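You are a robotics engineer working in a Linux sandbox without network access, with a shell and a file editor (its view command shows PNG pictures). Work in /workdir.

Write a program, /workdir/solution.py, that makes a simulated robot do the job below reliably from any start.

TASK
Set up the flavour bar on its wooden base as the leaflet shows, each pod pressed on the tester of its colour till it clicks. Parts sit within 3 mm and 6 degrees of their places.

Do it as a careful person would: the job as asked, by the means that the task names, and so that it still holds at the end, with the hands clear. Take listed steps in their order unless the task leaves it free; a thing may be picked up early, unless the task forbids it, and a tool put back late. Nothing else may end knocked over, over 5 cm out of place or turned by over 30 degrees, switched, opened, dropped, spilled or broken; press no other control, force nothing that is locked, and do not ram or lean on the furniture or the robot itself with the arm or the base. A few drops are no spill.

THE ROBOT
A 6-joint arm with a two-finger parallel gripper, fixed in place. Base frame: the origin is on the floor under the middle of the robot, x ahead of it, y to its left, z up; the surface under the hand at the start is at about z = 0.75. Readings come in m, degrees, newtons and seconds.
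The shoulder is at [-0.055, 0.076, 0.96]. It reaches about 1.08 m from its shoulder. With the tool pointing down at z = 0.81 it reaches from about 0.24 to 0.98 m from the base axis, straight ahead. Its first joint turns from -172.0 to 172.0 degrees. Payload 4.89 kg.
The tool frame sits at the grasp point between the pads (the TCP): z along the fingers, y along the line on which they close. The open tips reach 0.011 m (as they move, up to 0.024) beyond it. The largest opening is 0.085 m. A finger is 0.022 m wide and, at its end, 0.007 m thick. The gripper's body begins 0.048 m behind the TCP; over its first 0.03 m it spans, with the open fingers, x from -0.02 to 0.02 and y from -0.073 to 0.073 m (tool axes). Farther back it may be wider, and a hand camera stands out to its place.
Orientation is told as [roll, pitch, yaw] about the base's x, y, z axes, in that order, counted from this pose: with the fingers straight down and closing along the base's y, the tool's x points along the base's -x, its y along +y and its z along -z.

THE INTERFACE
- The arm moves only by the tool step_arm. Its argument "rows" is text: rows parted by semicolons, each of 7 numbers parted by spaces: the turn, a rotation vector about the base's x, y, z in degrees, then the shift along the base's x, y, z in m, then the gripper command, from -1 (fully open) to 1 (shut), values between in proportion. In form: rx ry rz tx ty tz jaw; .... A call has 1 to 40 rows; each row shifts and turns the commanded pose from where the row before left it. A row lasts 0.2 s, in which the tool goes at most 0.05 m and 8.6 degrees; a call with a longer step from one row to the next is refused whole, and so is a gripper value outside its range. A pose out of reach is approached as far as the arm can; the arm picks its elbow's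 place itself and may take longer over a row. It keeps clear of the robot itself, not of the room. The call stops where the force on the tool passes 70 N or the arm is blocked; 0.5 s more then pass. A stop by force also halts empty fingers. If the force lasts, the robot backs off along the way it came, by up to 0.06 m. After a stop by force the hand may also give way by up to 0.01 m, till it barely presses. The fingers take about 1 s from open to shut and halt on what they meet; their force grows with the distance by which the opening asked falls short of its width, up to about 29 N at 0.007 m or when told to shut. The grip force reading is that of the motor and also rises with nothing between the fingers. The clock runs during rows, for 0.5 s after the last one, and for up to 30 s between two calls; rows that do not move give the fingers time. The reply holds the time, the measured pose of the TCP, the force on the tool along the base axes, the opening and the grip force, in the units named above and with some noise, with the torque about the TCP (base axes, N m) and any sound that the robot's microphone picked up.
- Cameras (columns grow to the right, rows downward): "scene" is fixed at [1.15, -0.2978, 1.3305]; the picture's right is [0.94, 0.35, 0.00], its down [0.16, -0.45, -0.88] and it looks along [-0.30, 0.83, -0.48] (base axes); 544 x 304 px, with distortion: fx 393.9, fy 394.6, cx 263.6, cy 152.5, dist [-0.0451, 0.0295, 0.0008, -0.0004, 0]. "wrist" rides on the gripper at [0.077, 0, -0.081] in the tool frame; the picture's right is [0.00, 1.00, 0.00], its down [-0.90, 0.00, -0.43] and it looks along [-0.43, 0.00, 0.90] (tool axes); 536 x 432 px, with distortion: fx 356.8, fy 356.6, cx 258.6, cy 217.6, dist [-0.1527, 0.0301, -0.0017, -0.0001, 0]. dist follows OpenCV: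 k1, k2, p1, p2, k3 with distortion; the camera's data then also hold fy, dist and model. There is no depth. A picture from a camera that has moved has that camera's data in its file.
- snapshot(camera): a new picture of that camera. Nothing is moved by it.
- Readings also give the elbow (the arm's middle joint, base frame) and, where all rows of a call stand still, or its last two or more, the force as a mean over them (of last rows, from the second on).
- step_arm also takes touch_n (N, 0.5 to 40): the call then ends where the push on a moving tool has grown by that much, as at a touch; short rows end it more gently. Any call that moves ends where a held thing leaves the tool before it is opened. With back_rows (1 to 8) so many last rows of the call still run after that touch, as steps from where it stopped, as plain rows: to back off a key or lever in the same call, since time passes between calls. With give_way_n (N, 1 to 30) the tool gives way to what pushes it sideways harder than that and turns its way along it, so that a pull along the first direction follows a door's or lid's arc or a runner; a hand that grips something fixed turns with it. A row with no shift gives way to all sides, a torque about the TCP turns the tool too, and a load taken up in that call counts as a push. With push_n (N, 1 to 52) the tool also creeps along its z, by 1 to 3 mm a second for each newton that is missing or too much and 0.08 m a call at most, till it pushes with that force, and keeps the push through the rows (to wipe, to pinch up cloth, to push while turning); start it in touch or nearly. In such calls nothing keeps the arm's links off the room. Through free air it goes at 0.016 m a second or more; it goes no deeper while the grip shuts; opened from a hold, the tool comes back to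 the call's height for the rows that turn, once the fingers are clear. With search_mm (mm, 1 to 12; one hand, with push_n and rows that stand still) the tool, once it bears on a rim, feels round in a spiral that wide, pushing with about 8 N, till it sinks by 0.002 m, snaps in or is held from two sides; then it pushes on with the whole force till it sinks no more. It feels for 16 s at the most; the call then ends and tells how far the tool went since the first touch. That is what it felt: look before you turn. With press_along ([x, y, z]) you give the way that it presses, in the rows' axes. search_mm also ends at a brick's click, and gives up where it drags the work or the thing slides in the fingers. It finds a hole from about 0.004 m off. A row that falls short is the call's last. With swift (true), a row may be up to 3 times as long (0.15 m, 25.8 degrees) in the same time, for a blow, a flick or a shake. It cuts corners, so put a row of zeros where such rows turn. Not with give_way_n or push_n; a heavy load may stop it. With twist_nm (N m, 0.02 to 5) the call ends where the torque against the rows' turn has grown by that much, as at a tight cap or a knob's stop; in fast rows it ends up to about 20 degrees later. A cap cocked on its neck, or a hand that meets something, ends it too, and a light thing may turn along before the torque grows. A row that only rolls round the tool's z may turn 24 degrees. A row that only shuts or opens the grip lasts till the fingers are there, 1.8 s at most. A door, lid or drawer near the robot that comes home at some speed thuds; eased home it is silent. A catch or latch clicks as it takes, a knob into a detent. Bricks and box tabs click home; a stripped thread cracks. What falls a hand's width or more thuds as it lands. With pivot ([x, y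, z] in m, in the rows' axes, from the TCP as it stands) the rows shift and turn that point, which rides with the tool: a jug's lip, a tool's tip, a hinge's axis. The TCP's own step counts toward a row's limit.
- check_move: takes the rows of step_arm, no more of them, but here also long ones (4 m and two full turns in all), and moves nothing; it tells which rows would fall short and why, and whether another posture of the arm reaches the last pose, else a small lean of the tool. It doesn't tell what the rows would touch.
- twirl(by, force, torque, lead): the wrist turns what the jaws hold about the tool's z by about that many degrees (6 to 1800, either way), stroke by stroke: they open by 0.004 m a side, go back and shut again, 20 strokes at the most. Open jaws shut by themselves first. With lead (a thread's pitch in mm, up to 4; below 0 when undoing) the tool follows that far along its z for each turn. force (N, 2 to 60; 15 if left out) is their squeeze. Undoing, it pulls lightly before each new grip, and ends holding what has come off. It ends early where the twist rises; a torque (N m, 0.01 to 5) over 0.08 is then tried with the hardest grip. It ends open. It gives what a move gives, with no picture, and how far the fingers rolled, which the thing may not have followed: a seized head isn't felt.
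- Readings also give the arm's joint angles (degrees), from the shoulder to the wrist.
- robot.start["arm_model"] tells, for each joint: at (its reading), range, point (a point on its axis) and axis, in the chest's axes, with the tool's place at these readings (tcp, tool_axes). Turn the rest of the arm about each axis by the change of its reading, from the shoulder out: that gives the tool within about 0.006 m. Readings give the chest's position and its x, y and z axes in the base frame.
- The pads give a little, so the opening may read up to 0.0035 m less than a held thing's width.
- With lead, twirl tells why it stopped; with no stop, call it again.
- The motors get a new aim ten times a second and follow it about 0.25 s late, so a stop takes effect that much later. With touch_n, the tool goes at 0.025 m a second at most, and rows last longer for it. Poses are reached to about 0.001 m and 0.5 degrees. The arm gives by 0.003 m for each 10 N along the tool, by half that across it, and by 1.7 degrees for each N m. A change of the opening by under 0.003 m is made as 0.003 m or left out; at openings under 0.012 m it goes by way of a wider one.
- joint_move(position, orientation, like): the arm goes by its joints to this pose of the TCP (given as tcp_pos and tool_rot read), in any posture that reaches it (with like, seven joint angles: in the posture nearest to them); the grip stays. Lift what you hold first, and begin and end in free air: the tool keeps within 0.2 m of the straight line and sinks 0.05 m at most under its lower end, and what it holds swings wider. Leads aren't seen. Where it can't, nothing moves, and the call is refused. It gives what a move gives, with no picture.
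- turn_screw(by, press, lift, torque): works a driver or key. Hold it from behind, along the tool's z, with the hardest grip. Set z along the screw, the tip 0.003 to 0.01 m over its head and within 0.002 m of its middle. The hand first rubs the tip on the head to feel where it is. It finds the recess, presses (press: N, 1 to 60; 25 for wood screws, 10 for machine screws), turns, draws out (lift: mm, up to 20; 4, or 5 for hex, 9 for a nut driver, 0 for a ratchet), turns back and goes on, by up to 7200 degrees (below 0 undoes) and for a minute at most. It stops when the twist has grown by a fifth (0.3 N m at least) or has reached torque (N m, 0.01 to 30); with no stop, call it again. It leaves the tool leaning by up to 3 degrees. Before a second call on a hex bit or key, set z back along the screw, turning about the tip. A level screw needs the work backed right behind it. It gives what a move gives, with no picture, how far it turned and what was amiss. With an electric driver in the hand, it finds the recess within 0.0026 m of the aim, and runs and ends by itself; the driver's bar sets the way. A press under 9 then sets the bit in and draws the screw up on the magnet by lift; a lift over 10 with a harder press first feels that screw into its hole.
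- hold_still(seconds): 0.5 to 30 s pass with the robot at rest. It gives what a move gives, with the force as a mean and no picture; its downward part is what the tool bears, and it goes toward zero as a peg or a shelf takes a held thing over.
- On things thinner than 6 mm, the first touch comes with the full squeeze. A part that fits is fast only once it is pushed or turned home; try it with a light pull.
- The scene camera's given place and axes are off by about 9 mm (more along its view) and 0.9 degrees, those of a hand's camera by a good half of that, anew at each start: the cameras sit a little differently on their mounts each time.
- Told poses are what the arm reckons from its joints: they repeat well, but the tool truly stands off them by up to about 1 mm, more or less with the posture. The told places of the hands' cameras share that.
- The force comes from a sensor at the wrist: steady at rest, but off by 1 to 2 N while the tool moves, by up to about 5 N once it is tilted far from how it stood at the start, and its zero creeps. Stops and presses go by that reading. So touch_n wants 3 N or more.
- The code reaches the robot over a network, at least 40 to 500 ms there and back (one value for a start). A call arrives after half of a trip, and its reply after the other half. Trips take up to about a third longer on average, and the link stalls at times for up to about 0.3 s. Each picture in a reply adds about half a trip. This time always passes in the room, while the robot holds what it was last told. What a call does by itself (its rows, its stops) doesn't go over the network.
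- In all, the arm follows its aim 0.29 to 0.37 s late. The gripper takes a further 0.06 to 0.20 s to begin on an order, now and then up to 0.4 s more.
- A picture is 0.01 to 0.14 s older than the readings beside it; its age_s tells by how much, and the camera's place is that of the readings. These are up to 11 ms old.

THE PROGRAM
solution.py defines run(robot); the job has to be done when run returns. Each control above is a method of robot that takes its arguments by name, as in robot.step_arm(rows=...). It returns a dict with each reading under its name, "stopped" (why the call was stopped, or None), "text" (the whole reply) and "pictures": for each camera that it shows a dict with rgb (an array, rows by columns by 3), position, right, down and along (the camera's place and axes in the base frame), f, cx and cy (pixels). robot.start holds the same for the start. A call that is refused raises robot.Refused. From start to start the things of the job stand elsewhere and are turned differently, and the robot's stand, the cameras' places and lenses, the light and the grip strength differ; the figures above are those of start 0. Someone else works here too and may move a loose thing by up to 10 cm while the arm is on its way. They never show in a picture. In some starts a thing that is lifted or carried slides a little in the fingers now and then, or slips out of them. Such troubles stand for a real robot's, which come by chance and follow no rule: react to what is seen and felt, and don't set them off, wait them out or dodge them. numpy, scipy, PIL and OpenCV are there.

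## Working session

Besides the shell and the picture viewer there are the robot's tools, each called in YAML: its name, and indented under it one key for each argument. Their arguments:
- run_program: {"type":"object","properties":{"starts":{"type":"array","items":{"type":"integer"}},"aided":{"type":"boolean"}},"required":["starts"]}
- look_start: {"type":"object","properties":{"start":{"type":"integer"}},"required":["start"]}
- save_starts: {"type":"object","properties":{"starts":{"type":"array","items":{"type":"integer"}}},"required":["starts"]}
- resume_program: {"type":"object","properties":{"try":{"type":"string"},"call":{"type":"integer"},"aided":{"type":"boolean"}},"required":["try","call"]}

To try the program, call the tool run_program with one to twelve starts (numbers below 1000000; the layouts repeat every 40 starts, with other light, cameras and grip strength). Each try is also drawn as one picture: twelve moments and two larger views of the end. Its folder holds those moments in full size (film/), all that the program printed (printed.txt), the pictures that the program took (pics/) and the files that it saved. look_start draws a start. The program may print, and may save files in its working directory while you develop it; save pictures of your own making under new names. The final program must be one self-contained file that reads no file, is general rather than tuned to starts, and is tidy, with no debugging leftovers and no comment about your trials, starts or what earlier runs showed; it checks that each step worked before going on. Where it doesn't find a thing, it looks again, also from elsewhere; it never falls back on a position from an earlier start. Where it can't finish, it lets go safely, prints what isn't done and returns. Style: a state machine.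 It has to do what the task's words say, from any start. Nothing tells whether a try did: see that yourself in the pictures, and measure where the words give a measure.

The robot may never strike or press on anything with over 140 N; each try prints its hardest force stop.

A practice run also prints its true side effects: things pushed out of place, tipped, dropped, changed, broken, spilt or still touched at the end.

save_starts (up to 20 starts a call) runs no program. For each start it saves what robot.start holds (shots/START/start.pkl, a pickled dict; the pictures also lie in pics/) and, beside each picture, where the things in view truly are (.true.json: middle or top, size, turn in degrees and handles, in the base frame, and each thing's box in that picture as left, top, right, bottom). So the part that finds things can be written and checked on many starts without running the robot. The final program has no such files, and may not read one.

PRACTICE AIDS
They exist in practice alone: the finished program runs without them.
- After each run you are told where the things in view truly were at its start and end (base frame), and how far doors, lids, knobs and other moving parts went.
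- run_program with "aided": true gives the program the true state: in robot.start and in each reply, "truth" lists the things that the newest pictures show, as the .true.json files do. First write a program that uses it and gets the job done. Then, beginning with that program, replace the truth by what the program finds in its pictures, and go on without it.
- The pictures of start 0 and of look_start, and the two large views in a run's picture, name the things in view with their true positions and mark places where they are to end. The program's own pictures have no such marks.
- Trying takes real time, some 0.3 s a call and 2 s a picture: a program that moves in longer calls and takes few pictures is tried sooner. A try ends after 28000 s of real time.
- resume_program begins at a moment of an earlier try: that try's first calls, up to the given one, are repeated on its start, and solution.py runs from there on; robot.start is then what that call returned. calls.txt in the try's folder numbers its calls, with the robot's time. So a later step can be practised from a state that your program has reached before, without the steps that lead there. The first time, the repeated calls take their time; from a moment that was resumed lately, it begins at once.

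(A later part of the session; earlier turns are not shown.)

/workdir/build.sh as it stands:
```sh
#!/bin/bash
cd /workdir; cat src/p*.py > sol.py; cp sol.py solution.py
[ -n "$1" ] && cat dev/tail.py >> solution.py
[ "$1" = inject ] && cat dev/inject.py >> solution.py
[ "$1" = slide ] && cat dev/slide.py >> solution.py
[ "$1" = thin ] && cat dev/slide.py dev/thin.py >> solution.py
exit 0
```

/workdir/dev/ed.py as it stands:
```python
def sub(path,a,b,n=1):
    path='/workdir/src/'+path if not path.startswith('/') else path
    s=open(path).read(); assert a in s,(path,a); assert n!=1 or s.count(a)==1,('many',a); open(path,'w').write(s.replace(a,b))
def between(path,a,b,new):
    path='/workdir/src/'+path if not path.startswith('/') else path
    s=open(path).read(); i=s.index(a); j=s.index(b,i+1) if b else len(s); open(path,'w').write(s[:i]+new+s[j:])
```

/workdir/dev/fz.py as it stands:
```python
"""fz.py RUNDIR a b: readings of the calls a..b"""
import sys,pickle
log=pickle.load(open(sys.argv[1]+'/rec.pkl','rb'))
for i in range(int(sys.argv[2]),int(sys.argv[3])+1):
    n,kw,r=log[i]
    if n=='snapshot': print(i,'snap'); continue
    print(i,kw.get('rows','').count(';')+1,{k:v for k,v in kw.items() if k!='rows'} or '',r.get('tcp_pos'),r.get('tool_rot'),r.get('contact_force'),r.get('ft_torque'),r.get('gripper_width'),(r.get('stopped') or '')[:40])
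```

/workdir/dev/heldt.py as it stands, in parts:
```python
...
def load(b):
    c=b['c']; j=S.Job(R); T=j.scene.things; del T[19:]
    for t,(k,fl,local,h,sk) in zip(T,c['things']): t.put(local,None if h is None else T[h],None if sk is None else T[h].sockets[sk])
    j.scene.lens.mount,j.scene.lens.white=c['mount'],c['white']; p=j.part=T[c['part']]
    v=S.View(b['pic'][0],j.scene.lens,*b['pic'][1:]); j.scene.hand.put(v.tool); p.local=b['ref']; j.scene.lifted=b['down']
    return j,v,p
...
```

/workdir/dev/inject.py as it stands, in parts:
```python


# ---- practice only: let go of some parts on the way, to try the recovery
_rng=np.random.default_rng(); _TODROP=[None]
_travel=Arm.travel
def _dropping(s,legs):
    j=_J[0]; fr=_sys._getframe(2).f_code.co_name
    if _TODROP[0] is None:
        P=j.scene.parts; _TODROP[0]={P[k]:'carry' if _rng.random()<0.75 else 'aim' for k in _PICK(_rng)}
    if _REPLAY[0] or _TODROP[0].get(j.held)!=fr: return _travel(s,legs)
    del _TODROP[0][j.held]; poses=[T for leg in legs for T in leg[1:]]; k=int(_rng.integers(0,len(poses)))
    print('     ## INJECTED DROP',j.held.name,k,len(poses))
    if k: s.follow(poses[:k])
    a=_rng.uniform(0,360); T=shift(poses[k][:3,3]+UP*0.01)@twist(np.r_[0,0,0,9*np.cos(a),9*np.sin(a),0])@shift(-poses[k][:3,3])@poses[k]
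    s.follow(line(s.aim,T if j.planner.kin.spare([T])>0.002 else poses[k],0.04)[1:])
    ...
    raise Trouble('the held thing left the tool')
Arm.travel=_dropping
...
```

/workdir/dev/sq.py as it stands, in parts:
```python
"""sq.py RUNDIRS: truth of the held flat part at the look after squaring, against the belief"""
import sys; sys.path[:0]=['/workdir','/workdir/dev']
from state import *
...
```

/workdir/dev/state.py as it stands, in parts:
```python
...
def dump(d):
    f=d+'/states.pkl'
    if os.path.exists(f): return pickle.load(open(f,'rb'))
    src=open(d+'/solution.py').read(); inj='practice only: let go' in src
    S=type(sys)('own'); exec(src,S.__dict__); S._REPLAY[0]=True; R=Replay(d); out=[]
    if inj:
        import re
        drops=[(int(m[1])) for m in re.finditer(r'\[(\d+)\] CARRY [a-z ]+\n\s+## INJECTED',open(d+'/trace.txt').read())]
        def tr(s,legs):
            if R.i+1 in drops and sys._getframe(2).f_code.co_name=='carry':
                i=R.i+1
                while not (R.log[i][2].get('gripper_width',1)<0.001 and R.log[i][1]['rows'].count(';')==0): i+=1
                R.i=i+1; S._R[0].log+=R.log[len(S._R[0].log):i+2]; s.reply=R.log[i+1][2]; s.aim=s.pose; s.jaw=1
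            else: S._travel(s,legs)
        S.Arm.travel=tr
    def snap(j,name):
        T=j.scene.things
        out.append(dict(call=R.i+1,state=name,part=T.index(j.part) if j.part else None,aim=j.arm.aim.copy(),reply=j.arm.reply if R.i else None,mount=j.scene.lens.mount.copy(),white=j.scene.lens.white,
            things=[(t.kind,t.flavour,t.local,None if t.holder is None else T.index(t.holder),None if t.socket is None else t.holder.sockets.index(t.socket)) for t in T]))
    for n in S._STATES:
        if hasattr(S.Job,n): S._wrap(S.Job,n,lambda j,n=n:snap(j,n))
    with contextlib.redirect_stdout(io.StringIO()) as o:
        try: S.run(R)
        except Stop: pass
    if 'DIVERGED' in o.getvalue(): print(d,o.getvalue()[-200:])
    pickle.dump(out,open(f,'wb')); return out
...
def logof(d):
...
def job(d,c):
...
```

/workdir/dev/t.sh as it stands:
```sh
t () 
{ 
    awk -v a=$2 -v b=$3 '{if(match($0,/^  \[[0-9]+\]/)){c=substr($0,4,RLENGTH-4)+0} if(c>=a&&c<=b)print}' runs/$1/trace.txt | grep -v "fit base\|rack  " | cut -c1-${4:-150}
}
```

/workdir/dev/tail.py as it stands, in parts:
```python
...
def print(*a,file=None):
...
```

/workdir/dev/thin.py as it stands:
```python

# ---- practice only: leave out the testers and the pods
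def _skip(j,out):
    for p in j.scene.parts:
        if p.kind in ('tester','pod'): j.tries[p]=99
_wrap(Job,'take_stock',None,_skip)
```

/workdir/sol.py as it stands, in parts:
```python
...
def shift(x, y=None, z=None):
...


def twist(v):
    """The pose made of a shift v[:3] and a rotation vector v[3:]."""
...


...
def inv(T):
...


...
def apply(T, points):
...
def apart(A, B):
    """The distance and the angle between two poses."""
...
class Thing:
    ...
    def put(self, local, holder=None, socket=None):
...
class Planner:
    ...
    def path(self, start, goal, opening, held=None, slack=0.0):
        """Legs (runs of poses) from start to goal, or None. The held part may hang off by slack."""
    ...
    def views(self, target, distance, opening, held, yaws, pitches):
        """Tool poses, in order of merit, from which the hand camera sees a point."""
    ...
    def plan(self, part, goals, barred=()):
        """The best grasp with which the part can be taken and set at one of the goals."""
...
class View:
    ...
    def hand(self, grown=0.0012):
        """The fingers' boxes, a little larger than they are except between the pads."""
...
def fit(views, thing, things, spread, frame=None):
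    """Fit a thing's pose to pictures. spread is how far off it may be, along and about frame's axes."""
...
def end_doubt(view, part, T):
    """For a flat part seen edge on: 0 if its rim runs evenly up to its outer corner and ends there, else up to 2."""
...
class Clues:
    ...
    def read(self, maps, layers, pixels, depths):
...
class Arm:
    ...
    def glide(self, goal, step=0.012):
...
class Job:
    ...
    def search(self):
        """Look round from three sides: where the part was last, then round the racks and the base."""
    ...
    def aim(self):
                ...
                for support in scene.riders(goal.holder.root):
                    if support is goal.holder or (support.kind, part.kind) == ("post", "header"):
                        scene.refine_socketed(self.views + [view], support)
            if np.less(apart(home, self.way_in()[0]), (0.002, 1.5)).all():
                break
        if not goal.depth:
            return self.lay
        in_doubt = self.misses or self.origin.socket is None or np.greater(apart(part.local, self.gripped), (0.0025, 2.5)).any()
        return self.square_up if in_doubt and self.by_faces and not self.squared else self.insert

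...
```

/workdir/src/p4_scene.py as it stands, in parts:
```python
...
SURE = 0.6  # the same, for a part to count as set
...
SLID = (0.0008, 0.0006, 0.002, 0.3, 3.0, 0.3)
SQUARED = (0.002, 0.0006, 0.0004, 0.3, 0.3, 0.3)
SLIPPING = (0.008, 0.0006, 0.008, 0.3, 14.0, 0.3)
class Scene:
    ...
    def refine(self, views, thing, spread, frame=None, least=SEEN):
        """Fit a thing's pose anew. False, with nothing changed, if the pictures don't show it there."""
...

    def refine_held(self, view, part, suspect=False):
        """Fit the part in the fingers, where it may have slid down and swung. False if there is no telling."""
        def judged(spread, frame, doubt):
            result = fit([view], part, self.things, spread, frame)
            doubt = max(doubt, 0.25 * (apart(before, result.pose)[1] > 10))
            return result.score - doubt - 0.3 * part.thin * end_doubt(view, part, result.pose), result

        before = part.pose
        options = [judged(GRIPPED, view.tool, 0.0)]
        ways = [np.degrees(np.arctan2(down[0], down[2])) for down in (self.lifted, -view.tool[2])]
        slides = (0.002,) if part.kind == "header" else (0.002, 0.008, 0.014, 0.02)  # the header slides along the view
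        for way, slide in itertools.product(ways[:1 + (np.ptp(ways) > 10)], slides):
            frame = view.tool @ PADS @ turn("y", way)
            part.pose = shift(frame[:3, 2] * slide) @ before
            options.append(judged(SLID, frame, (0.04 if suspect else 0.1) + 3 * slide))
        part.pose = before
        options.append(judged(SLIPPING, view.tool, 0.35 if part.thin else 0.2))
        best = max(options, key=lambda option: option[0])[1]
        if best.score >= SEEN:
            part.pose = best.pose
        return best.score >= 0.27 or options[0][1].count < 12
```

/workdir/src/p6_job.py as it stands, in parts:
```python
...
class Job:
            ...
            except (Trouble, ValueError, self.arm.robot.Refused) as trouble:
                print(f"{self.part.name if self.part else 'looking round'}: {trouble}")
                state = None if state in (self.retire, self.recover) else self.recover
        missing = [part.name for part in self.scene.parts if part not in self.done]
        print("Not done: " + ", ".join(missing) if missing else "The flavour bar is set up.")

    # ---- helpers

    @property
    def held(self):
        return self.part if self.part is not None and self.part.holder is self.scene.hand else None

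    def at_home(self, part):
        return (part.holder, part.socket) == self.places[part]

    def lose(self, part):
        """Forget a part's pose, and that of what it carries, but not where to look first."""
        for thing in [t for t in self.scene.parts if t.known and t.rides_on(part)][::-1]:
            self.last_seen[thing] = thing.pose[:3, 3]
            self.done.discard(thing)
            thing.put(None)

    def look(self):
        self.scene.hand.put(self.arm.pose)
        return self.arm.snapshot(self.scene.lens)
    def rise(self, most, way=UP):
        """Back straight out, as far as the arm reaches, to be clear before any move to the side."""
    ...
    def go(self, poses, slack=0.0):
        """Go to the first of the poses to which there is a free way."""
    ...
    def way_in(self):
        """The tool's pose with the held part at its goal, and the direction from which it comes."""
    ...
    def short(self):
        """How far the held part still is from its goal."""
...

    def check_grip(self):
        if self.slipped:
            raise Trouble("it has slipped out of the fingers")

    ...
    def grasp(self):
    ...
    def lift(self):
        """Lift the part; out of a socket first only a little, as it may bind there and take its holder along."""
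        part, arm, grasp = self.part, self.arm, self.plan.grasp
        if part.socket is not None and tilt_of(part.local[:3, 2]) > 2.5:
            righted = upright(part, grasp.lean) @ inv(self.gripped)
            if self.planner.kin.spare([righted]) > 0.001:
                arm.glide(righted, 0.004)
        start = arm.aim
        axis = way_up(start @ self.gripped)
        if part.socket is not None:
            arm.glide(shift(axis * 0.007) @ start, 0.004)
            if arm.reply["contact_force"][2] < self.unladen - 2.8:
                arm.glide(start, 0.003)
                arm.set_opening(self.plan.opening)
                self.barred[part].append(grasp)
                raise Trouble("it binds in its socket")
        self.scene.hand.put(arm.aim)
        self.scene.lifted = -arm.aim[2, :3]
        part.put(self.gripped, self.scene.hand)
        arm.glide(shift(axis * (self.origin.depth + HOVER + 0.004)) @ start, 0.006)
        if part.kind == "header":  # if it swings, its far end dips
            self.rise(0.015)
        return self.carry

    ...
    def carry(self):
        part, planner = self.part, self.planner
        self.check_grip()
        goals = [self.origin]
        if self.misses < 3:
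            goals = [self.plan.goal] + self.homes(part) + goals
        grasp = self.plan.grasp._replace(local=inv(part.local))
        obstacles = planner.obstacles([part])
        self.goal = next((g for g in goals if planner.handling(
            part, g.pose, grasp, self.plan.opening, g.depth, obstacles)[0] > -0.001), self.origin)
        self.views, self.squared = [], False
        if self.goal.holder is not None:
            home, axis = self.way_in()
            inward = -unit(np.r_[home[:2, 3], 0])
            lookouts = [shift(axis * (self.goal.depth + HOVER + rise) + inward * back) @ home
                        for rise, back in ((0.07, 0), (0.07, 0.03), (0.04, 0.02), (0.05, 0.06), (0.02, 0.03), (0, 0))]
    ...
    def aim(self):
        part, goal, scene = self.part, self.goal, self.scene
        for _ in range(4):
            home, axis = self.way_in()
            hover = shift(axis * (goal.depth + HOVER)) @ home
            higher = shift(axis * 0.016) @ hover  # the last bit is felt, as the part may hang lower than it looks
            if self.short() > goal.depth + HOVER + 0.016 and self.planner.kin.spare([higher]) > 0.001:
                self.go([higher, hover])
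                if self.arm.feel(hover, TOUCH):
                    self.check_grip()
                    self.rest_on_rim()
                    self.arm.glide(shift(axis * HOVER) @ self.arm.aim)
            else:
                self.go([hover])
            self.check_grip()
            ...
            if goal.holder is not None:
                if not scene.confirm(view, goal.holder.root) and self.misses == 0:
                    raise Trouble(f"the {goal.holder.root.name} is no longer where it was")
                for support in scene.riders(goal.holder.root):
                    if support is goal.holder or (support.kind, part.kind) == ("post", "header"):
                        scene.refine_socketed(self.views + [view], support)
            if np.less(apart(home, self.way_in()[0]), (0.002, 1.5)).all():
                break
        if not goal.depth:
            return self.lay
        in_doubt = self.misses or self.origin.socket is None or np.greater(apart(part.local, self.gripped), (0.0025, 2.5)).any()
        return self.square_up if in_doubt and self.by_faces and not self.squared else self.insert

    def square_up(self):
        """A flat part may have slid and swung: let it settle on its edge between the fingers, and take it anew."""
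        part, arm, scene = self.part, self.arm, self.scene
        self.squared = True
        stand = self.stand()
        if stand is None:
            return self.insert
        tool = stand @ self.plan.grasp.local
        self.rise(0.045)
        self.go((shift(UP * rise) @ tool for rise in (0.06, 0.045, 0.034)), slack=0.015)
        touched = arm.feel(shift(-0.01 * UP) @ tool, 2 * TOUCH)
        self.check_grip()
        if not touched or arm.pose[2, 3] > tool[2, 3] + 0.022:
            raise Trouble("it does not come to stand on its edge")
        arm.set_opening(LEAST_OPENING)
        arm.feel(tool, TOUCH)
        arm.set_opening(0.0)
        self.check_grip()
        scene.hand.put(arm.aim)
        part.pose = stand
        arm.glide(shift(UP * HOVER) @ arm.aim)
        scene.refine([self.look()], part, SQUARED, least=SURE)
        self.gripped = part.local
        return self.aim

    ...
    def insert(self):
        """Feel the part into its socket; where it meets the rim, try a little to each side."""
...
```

```bash
cd /workdir; export OMP_NUM_THREADS=1; python3 dev/fz.py runs/025_start25 22 28; python3 dev/fz.py runs/025_start25 34 40;  python3 dev/fz.py runs/025_start25 46 50; python3 dev/fz.py runs/025_start25 70 77; . dev/t.sh; t 025_start25 17 50 | grep "fit"; python3 - <<'E'
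import pickle
log=pickle.load(open('runs/025_start25/rec.pkl','rb'))
for i in (21,30,33,42,45,52):
    for t in log[i][2].get('truth',[]):
        if t['name']=='tobacco plate': print(i,t['centre'],t.get('tilt'),t.get('yaw',t.get('turn')))
print(log[73][1]); print(log[71][1])
E
```

```text
22 2  [0.9204, 0.2406, 0.8392] [0.4, -14.1, -44.7] [0.8, 1.0, 0.9] [-0.09, 0.16, -0.01] 0.0161 
23 8 {'touch_n': 5.0} [0.9203, 0.2409, 0.8179] [0.6, -13.6, -44.2] [0.8, 0.6, 0.8] [-0.04, 0.14, -0.01] 0.0161 
24 1  [0.9204, 0.2409, 0.8178] [0.7, -13.7, -44.4] [1.3, 1.1, 0.8] [-0.04, 0.13, -0.09] 0.004 
25 3  [0.9207, 0.241, 0.823] [0.7, -13.5, -44.6] [1.5, 1.6, -4.2] [-0.04, 0.08, -0.19] 0.004 
26 3  [0.9203, 0.2409, 0.8203] [0.4, -14.0, -44.5] [1.4, 1.5, 1.2] [-0.07, 0.11, -0.03] 0.004 
27 1  [0.9203, 0.2409, 0.8203] [0.4, -14.0, -44.5] [0.5, 1.0, 1.0] [-0.08, 0.12, -0.02] 0.0161 
28 5  [0.92, 0.2409, 0.8697] [0.4, -14.0, -44.5] [0.8, 1.2, 0.3] [-0.14, 0.13, -0.05] 0.0161 
34 2  [0.9198, 0.2382, 0.8403] [2.3, -10.2, -44.2] [0.4, 0.6, 0.5] [-0.03, 0.08, 0.0] 0.0161 
35 12 {'touch_n': 5.0} [0.9195, 0.2381, 0.8063] [2.2, -10.2, -44.2] [0.6, 0.7, 1.1] [-0.04, 0.12, 0.0] 0.0161 
36 1  [0.9203, 0.2388, 0.8069] [2.1, -9.9, -44.5] [2.7, 2.4, 0.7] [0.01, 0.03, -0.16] 0.004 
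37 3  [0.9195, 0.2388, 0.8117] [1.7, -9.7, -44.4] [1.7, 1.3, -4.5] [-0.08, 0.16, -0.19] 0.004 
38 4  [0.9197, 0.2382, 0.8069] [2.2, -10.2, -44.2] [-0.5, 0.4, 0.7] [-0.04, 0.11, -0.01] 0.004 
39 1  [0.9197, 0.2382, 0.8069] [2.2, -10.2, -44.3] [0.5, 0.5, 0.6] [-0.03, 0.08, 0.0] 0.0161 
40 5  [0.9197, 0.2382, 0.8571] [2.2, -10.2, -44.3] [0.4, 0.3, 0.1] [-0.02, 0.07, 0.0] 0.0161 
46 2  [0.9237, 0.2329, 0.8411] [2.2, -19.9, -44.4] [0.8, 1.1, 1.1] [-0.07, 0.2, -0.04] 0.0161 
47 12 {'touch_n': 5.0} [0.9235, 0.233, 0.8057] [2.2, -19.9, -44.4] [0.6, 1.2, 0.9] [-0.1, 0.17, -0.03] 0.0161 
48 1  [0.9239, 0.2333, 0.8059] [2.2, -19.9, -44.5] [1.2, 1.5, 0.7] [-0.1, 0.18, -0.09] 0.004 
49 3  [0.9239, 0.233, 0.8132] [2.2, -19.9, -44.4] [0.6, 1.5, 0.3] [-0.14, 0.13, -0.04] 0.004 
50 5  [0.9232, 0.233, 0.8338] [2.2, -19.9, -44.4] [0.5, 1.3, 0.1] [-0.12, 0.11, -0.06] 0.004 
70 5  [0.8505, 0.3051, 0.8365] [-0.7, 4.5, 135.5] [0.1, 0.2, -0.1] [-0.01, 0.0, 0.0] 0.004 
71 17  [0.7755, 0.5162, 0.9066] [-0.1, -0.1, 19.5] [0.4, -0.3, 0.5] [0.06, 0.04, 0.0] 0.004 
72 snap
73 3  [0.7929, 0.5282, 0.8607] [-0.2, 2.2, 19.5] [0.0, 0.3, 0.5] [-0.03, -0.01, 0.02] 0.004 
74 17  [0.8508, 0.3054, 0.9042] [-0.3, 4.6, 135.6] [0.2, 0.6, 0.2] [-0.05, 0.03, -0.01] 0.004 
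75 snap
76 3  [0.8519, 0.3047, 0.8507] [-0.3, 4.6, 135.5] [0.2, 0.5, 0.2] [-0.05, 0.02, 0.0] 0.004 
77 6 {'touch_n': 4.0} [0.8518, 0.3051, 0.8335] [-0.3, 4.6, 135.5] [0.5, 0.6, 1.0] [-0.04, 0.06, 0.0] 0.004 
       fit tobacco plate  0.89 n41 [ 0.3  0.   0.1 -0.2  0.3 -0.2]
       fit tobacco plate  0.82 n48 [ 0.2 -0.2  0.1  0.3  0.2  0.1]
       fit tobacco plate  0.83 n41 [-0.1  0.3  0.2 -0.8  0.1 -0.2]
       fit tobacco plate  0.89 n33 [-0.   0.3  0.  -0.3 -0.2  0.3]
       fit tobacco plate  0.77 n41 [ 0.1  0.2  0.2 -0.4  0.1 -0.1]
       fit tobacco plate  0.82 n33 [ 0.2  0.2  0.1 -0.2  0.2 -0.1]
21 [0.928, 0.235, 0.78] 0 -45.0
30 [0.927, 0.235, 0.78] 0 -45.0
33 [0.927, 0.235, 0.78] 0 -45.0
42 [0.926, 0.234, 0.78] 0 -44.0
45 [0.926, 0.234, 0.78] 0 -44.0
52 [0.84, 0.547, 0.88] 1 20.0
{'rows': '-0.637507 1.749927 -0.019471 0.013269 0.008919 -0.033526 1.000000;-0.638022 1.749739 -0.019455 0.013269 0.008919 -0.033526 1.000000;-0.000000 0.000000 -0.000000 0.000000 0.000000 0.000000 1.000000'}
{'rows': '0.594675 -0.133743 -7.236882 -0.004698 0.013156 0.004373 1.000000;0.567811 -0.113628 -7.239383 -0.004698 0.013156 0.004373 1.000000;0.540938 -0.093506 -7.241728 -0.004698 0.013156 0.004373 1.000000;0.514056 -0.073377 -7.243918 -0.004698 0.013156 0.004373 1.000000;0.487166 -0.053243 -7.245952 -0.004698 0.013156 0.004373 1.000000;0.460270 -0.033103 -7.247830 -0.004698 0.013156 0.004373 1.000000;0.433367 -0.012958 -7.249553 -0.004698 0.013156 0.004373 1.000000;0.406457 0.007192 -7.251119 -0.004698 0.013156 0.004373 1.000000;0.379542 0.027346 -7.252530 -0.004698 0.013156 0.004373 1.000000;0.352623 0.047503 -7.253784 -0.004698 0.013156 0.004373 1.000000;0.325699 0.067664 -7.254883 -0.004698 0.013156 0.004373 1.000000;0.298771 0.087828 -7.255826 -0.004698 0.013156 0.004373 1.000000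;0.271840 0.107995 -7.256613 -0.004698 0.013156 0.004373 1.000000;0.244907 0.128163 -7.257243 -0.004698 0.013156 0.004373 1.000000;0.217972 0.148334 -7.257718 -0.004698 0.013156 0.004373 1.000000;0.191035 0.168505 -7.258037 -0.004698 0.013156 0.004373 1.000000;-0.000000 -0.000000 -0.000000 0.000000 0.000000 0.000000 1.000000'}
```

```bash
cd /workdir; export OMP_NUM_THREADS=1; cat > dev/stood.py <<'E'
"""stood.py RUNDIRS: multi-start fit of a flat part just taken anew"""
import sys; sys.path[:0]=['/workdir','/workdir/dev']
from state import *
import sol as S,re
np.set_printoptions(suppress=True,precision=1,linewidth=200)
for d in sys.argv[1:]:
    st=dump(d); log=logof(d); L=open(d+'/trace.txt').read()
    for a,b in zip(st,st[1:]):
        if a['state']!='square_up' or b['state']!='aim': continue
        j=job(d,b); i=b['call']-1; p=j.part; v=views(j,d,i,1)[0]; j.scene.hand.put(v.tool)
        t=[t for t in log[i][2]['truth'] if t['name'] in(p.name,p.name+' board')][0]
        m=re.search(r'\[%d\] SQUARE_UP.*?fit [a-z ]+ (\S+) n\d+ \[(.*?)\]'%a['call'],L,re.S)
        P=p.pose
        if float(m[1])>=0.6: P=P@S.inv(S.twist(np.array(m[2].split(),float)/[1e3,1e3,1e3,1,1,1]))
        out=[]
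        for x in (0,-3,3,-6,6):
            p.pose=P@S.shift(x/1e3,0,0); r=S.fit([v],p,j.scene.things,(0.0015,0.0006,0.0004,0.3,0.3,0.3))
            out.append('%.2f/%d/%.1f %+.1f'%(r.score,r.count,S.end_doubt(v,p,r.pose),1e3*S.apply(S.inv(r.pose),t['centre'])[0]))
        print(d[-3:],i,p.name[:6],'%+.1f |'%(1e3*S.apply(S.inv(P),t['centre'])[0]),' | '.join(out))
E
python3 dev/stood.py runs/025_*; grep -n "def end_doubt" -A22 src/p3a_vision.py
```

```text
rt0 41 tobacc -3.8 | 0.95/35/0.0 -2.3 | 0.98/35/0.0 -1.9 | 0.44/35/1.0 -6.7 | 0.97/35/0.0 -1.2 | 0.47/17/1.0 -9.9
rt0 71 mentho -1.4 | 0.98/37/1.0 -0.4 | 0.99/37/1.0 -0.2 | 0.82/37/0.0 -1.3 | 0.98/37/1.0 +0.0 | 0.34/21/1.0 -7.3
rt0 121 cherry +1.4 | 0.84/47/0.1 -0.7 | 0.47/53/2.0 +4.4 | 0.84/47/0.0 -0.9 | 0.39/55/2.0 +7.5 | 0.84/47/0.0 -1.2
rt0 200 header +0.6 | 0.98/71/0.0 -0.3 | 0.89/73/1.5 +1.9 | 0.98/71/0.0 -0.7 | 0.72/71/2.0 +6.3 | 0.82/70/1.0 -5.1
t21 39 tobacc +2.1 | 0.88/39/0.0 +0.8 | 0.37/39/1.5 +5.0 | 0.84/37/0.0 +0.1 | 0.33/43/2.0 +8.1 | 0.61/37/0.9 -1.2
t21 72 mentho -0.8 | 0.65/17/0.1 -0.7 | 0.26/19/2.0 +2.2 | 0.55/17/0.0 -1.1 | 0.46/37/2.0 +5.2 | 0.17/9/1.2 -6.7
t21 105 vanill +0.4 | 0.72/49/1.0 +0.1 | 0.56/49/2.0 +1.8 | 0.64/49/0.0 -0.8 | 0.45/55/2.0 +6.9 | 0.28/45/0.8 -5.5
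t21 135 cherry +3.9 | 0.05/47/2.0 +3.6 | 0.07/49/1.1 +6.4 | 0.73/54/0.0 -0.6 | 0.16/51/1.0 +10.2 | 0.85/54/0.0 -0.8
t21 184 cherry +3.6 | 0.31/47/1.6 +3.7 | 0.21/49/1.0 +6.5 | 0.84/43/0.1 -0.6 | 0.27/51/0.9 +10.1 | 0.89/43/0.0 -1.0
t21 278 header +0.2 | 1.00/29/0.0 +0.3 | 0.80/29/0.0 +3.2 | 0.81/29/0.0 -2.8 | 0.80/27/0.0 +6.2 | 0.77/27/0.0 -6.1
t25 86 mentho -1.2 | 0.70/35/0.2 +0.5 | 0.66/34/0.0 +1.2 | 0.48/57/2.0 -3.8 | 0.45/45/0.6 +4.8 | 0.38/51/2.0 -7.2
t25 135 vanill +1.1 | 1.00/14/0.0 +1.1 | 0.90/14/0.0 +1.7 | 0.99/14/0.0 +0.8 | 0.23/14/1.0 +5.0 | 0.82/15/1.0 +0.4
t25 165 cherry +3.3 | 1.00/29/0.0 +0.3 | 1.00/29/0.0 +0.7 | 1.00/29/0.0 +0.2 | 0.37/16/1.0 +8.8 | 1.00/29/0.2 +0.0
t25 242 header +3.4 | 0.94/62/0.0 +0.6 | 0.58/52/0.0 +6.5 | 0.96/61/0.0 -0.4 | 0.53/50/0.0 +9.5 | 0.96/63/0.0 -1.3
rt3 39 tobacc +3.2 | 0.27/16/2.0 +3.3 | 0.46/29/1.9 +6.0 | 0.54/16/0.0 -0.9 | 0.35/31/2.0 +9.0 | 0.48/16/0.0 -1.9
rt3 87 mentho -1.9 | 0.56/30/0.3 -0.7 | 0.56/30/0.2 -0.4 | 0.31/30/1.4 -4.7 | 0.44/31/2.0 +4.1 | 0.17/19/1.2 -7.7
rt3 122 vanill +2.4 | 0.78/27/0.0 -0.5 | 0.20/33/1.9 +5.2 | 0.78/27/0.0 -0.6 | 0.20/35/0.5 +8.4 | 0.78/27/0.0 -1.0
rt3 176 cherry +2.3 | 0.21/30/2.0 +0.2 | 0.16/34/2.0 +5.3 | 0.37/30/0.0 -1.0 | 0.27/38/0.7 +9.2 | 0.37/30/0.0 -1.1
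rt3 291 header +2.3 | 0.63/29/0.0 +2.3 | 0.65/30/0.0 +5.3 | 0.66/30/0.0 -0.7 | 0.63/29/0.0 +8.3 | 0.69/32/0.0 -3.7
t31 39 tobacc +1.3 | 0.66/47/0.0 +0.3 | 0.49/43/1.0 +4.3 | 0.79/47/0.0 -0.8 | 0.45/41/1.0 +7.3 | 0.32/51/2.0 -4.8
t31 72 mentho -1.9 | 0.87/43/0.0 -0.6 | 0.87/43/0.0 -0.5 | 0.55/45/2.0 -4.4 | 0.77/43/0.0 +0.3 | 0.36/47/2.0 -7.7
t31 102 vanill -0.6 | 0.99/17/0.0 +0.0 | 0.99/17/0.0 +0.2 | 0.99/17/0.0 -0.1 | 0.23/17/1.0 +5.4 | 0.31/37/2.0 -6.5
t31 132 cherry +1.2 | 0.98/35/0.0 -0.5 | 0.98/35/0.0 -0.1 | 0.98/35/0.1 -0.7 | 0.47/17/1.0 +7.1 | 0.95/35/1.0 -1.4
t31 204 header +2.2 | 1.00/29/0.0 +0.9 | 1.00/30/0.0 +5.2 | 1.00/29/0.0 +0.8 | 0.99/28/0.0 +8.2 | 0.68/29/0.0 -3.8
t36 39 tobacc +1.2 | 0.44/33/0.2 +0.2 | 0.37/33/0.2 +0.8 | 0.54/33/0.3 +0.1 | 0.25/27/2.0 +7.2 | 0.16/37/1.0 -4.9
t36 77 mentho -2.4 | 0.95/34/0.2 +0.1 | 0.95/34/0.0 +0.2 | 0.35/38/2.0 -5.3 | 0.94/34/0.0 +0.7 | 0.33/40/2.0 -8.2
t36 107 vanill +1.1 | 1.00/14/0.8 +0.4 | 1.00/14/0.8 +0.5 | 1.00/14/0.7 +0.3 | 0.53/14/0.8 +1.5 | 1.00/14/0.7 +0.1
t36 139 cherry +2.1 | 0.83/12/0.1 +1.4 | 0.86/12/0.1 +1.6 | 0.83/12/0.1 +1.2 | 0.00/4/1.0 +8.1 | 0.83/12/0.1 +1.1
t36 213 header -1.3 | 0.90/27/0.0 -1.3 | 0.91/28/0.0 +1.7 | 0.72/28/0.0 -4.3 | 0.91/26/0.0 +4.7 | 0.71/27/0.0 -7.3
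t50 39 tobacc +2.2 | 1.00/23/0.0 -0.4 | 0.35/27/2.0 +5.2 | 1.00/21/0.0 -0.7 | 0.27/39/2.0 +8.1 | 1.00/21/0.0 -1.0
t50 69 mentho +1.1 | 0.90/35/1.0 -0.6 | 0.90/35/1.0 -0.4 | 0.78/35/0.0 -1.6 | 0.54/41/2.0 +7.7 | 0.73/33/0.0 -2.1
t50 139 cherry +0.1 | 0.84/20/0.0 -0.7 | 0.37/22/1.0 +2.8 | 0.95/20/0.0 -0.8 | 0.63/24/1.0 +6.6 | 0.25/14/1.0 -5.9
t50 210 header -2.5 | 0.88/70/0.0 -1.9 | 0.90/70/0.0 -1.8 | 0.86/71/1.0 -3.9 | 0.73/72/2.0 +3.1 | 0.83/72/1.0 -8.3
341:def end_doubt(view, part, T):
342-    """For a flat part seen edge on: 0 if its rim runs evenly up to its outer corner and ends there, else up to 2."""
343-    corners = view.project(apply(T, np.array(list(itertools.product((-1, 1), (0,), (-1, 1)))) * part.size / 2))
344-    end, inner = corners[corners[:, 1].argsort()[:2]]
345-    if not view.within(end, 8):
346-        return 0.0
347-    steps = np.arange(-4, np.clip(0.6 * np.linalg.norm(inner - end), 4, 40), 2)[:, None]
348-    colours = np.maximum(view.sample(end + steps * unit(inner - end) + [[(k, 0)] for k in (-1, 0, 1)]).mean(0), 0)
349-    jumps = contrast(colours[:-2], colours[2:])[0]
350-    return float(ramp(jumps[1], 0.15, 0.05) + ramp(jumps[3:].max(initial=0), 0.12, 0.25))
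351-
352-
353-def calibrate(views, poses, base, things):
354-    """Find the camera's mount and the base's pose from views in which the base was fitted."""
355-    lens = views[0].lens
356-    cameras = [v.pose for v in views]
357-    for width in (1.5, 1.0):
358-        sightings = []
359-        for view, T in zip(views, poses):
360-            base.pose = T
361-            p = Profiles(view, edges_of(view, base, things), T, 4)
362-            spots, trust, _ = p.locate(width)
363-            sightings.append((p, spots, np.sqrt(trust * p.edges.weights)))
```

```bash
cd /workdir; export OMP_NUM_THREADS=1; cat > /tmp/e.py <<'E'
import sys; sys.path.insert(0,'dev')
from ed import *
sub('p4_scene.py','SQUARED = (0.002, 0.0006','SQUARED = (0.0015, 0.0006')
sub('p4_scene.py','''    def refine_held(self''','''    def refine_squared(self, view, part):
        """Fit a flat part that was taken anew as it stood on its edge, along which it may have shifted."""
        before, options = part.pose, []
        for along in (0, -0.003, 0.003, -0.006, 0.006):
            part.pose = before @ shift(along, 0, 0)
            result = fit([view], part, self.things, SQUARED)
            options.append((result.score - 0.3 * end_doubt(view, part, result.pose) - 25 * abs(along), result))
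        best = max(options, key=lambda option: option[0])[1]
        part.pose = best.pose if best.score >= 0.3 else before

    def refine_held(self''')
sub('p6_job.py','scene.refine([self.look()], part, SQUARED, least=SURE)','scene.refine_squared(self.look(), part)')
sub('p6_job.py','''        if stand is None:
            return self.insert
''','''        if stand is None:
            return self.aim
''')
sub('p6_job.py','''    def check_grip(self):''','''    @property
    def askew(self):
        """Whether a flat part may hang too far out of true to go into its slot."""
        if not self.by_faces or self.squared or not self.goal.depth:
            return False
        moved = np.greater(apart(self.part.local, self.gripped), (0.0025, 2.5)).any()
        return moved or self.misses > 0 or self.origin.socket is None

    def check_grip(self):''')
sub('p6_job.py','''        for _ in range(4):
            home, axis = self.way_in()
''','''        for _ in range(4):
            if self.askew:
                break
            home, axis = self.way_in()
''')
between('p6_job.py','''        if not goal.depth:
            return self.lay''','    def square_up(self):','''        return self.square_up if self.askew else self.insert if goal.depth else self.lay

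''')
sub('p6_job.py','''        grasp = self.plan.grasp._replace(local=inv(part.local))
''','''        grasp = self.plan.grasp if self.by_faces else self.plan.grasp._replace(local=inv(part.local))
''')
sub('p6_job.py','''            arm.glide(shift(axis * 0.007) @ start, 0.004)
''','''            trial = 0.007 if self.tries[part] < 2 else self.origin.depth + 0.004  # it may just be a tight fit
            arm.glide(shift(axis * trial) @ start, 0.004)
''')
sub('p6_job.py','''        part.pose = stand
''','''        part.pose = stand
''')
E
python3 /tmp/e.py; ./build.sh inject; python3 -c "import solution"; grep -n "def aim" -A62 src/p6_job.py
```

```text
486:    def aim(self):
487-        part, goal, scene = self.part, self.goal, self.scene
488-        for _ in range(4):
489-            if self.askew:
490-                break
491-            home, axis = self.way_in()
492-            hover = shift(axis * (goal.depth + HOVER)) @ home
493-            higher = shift(axis * 0.016) @ hover  # the last bit is felt, as the part may hang lower than it looks
494-            if self.short() > goal.depth + HOVER + 0.016 and self.planner.kin.spare([higher]) > 0.001:
495-                self.go([higher, hover])
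496-                if self.arm.feel(hover, TOUCH):
497-                    self.check_grip()
498-                    self.rest_on_rim()
499-                    self.arm.glide(shift(axis * HOVER) @ self.arm.aim)
500-            else:
501-                self.go([hover])
502-            self.check_grip()
503-            view = self.look()
504-            if not self.squared and not scene.refine_held(view, part, self.misses > 0):
505-                return self.set_down
506-            if goal.holder is not None:
507-                if not scene.confirm(view, goal.holder.root) and self.misses == 0:
508-                    raise Trouble(f"the {goal.holder.root.name} is no longer where it was")
509-                for support in scene.riders(goal.holder.root):
510-                    if support is goal.holder or (support.kind, part.kind) == ("post", "header"):
511-                        scene.refine_socketed(self.views + [view], support)
512-            if np.less(apart(home, self.way_in()[0]), (0.002, 1.5)).all():
513-                break
514-        return self.square_up if self.askew else self.insert if goal.depth else self.lay
515-
516-    def square_up(self):
517-        """A flat part may have slid and swung: let it settle on its edge between the fingers, and take it anew."""
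518-        part, arm, scene = self.part, self.arm, self.scene
519-        self.squared = True
520-        stand = self.stand()
521-        if stand is None:
522-            return self.aim
523-        tool = stand @ self.plan.grasp.local
524-        self.rise(0.045)
525-        self.go((shift(UP * rise) @ tool for rise in (0.06, 0.045, 0.034)), slack=0.015)
526-        touched = arm.feel(shift(-0.01 * UP) @ tool, 2 * TOUCH)
527-        self.check_grip()
528-        if not touched or arm.pose[2, 3] > tool[2, 3] + 0.022:
529-            raise Trouble("it does not come to stand on its edge")
530-        arm.set_opening(LEAST_OPENING)
531-        arm.feel(tool, TOUCH)
532-        arm.set_opening(0.0)
533-        self.check_grip()
534-        scene.hand.put(arm.aim)
535-        part.pose = stand
536-        arm.glide(shift(UP * HOVER) @ arm.aim)
537-        scene.refine_squared(self.look(), part)
538-        self.gripped = part.local
539-        return self.aim
540-
541-    def lay(self):
542-        self.arm.feel(shift(-0.008 * UP) @ self.way_in()[0], TOUCH)
543-        self.check_grip()
544-        return self.release
545-
546-    def insert(self):
547-        """Feel the part into its socket; where it meets the rim, try a little to each side."""
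548-        arm, depth = self.arm, self.goal.depth
```

```bash
cd /workdir; export OMP_NUM_THREADS=1; cat > /tmp/e.py <<'E'
import sys; sys.path.insert(0,'dev')
from ed import *
sub('p6_job.py','''        self.rise(0.045)
        self.go((shift''','''        if self.short() < self.goal.depth + 0.045:
            self.rise(0.045)
        self.go((shift''')
E
python3 /tmp/e.py; ./build.sh inject; python3 -c "import solution"; cat dev/recsum.py | head -30
```

```text
"""recsum.py RUN.. : for each dropped part, one line: what followed (S=seek error mm, I=inspect score, P=plan, X=trouble)"""
import sys,re,pickle,numpy as np
def truth_at(log,i,name):
    name={'post':'grooved post','header':'header board'}.get(name,name)
    for k in range(min(i,len(log)-1),max(i-12,0),-1):
        t=log[k][2].get('truth'); t=t['things'] if isinstance(t,dict) else t
        c=[x for x in t or [] if x['name']==name]
        if c and log[k][0]=='snapshot': yield from c
short={'the fingers did not close on it':'NOGRIP','it is no longer where it was':'moved','it is not where it was seen':'notseen','there is no room to take it':'NOROOM','there is no free way':'NOWAY','it is not to be seen':'LOST','it has slipped out of the fingers':'slip','a pose was out of reach':'REACH','it is not in its socket':'nosock','the fingers met something':'met','it does not go in':'noin','it sticks on the way in':'sticks'}
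for d in [a for a in sys.argv[1:]]:
    L=open(d+'/trace.txt').read().split('\n'); log=pickle.load(open(d+'/rec.pkl','rb')); out={}; on=set(); part=None
    for n,l in enumerate(L):
        m=re.match(r'  \[(\d+)\] (\w+) ?(.*)',l)
        if m:
            call,st,part=int(m[1]),m[2],m[3]
            if part in on:
                if st=='INSPECT':
                    sc=[float(x) for k in L[n+1:n+5] for x in re.findall(r'measure [a-z ]+ \d views ([\d.]+)/',k)]; out[part].append('I%.0f'%(100*(sc or [0])[-1]))
                if st in('NUDGE','JUDGE','SET_DOWN'): out[part].append(st[:4])
            continue
        m=re.match(r'([a-z ]+): (.*)',l)
        if m and (m[1] in on or 'slipped' in l or 'left the tool' in l):
            on.add(m[1]); out.setdefault(m[1],[]).append(short.get(m[2],'left' if 'left the tool' in l else m[2][:18]))
        m=re.match(r'\s+seek (.*) True \[(.*?)\] up \[(.*?)\] (.*)',l)
        if m and m[1]==part and part in on:
            p=np.array(m[2].split(),float); nx=next(int(x[1]) for k in L[n:]+['  [%d]'%len(log)] for x in [re.match(r'  \[(\d+)\]',k)] if x); T=list(truth_at(log,nx-1,part))
            t=min(T,key=lambda t:np.linalg.norm(np.array(t['centre'])*1e3-p),default=None)
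            out[part].append('[%d]S'%call+('?' if t is None else '%.0f(z%.0f,t%d)'%(np.linalg.norm(np.array(t['centre'])*1e3-p),t['centre'][2]*1e3-750,t['tilt']))+('' if m[4]=='None' else 'sock'))
        m=re.match(r'\s+plan cost [\d.]+ w(\d+) open\d+ tilt (\S+) .* goal (\w+)',l)
        if m and part in on: out[part].append('P%s:%s%s'%(m[1],m[2],{'None':'T','base':''}.get(m[3],'R' if 'rack' in l else '')))
```

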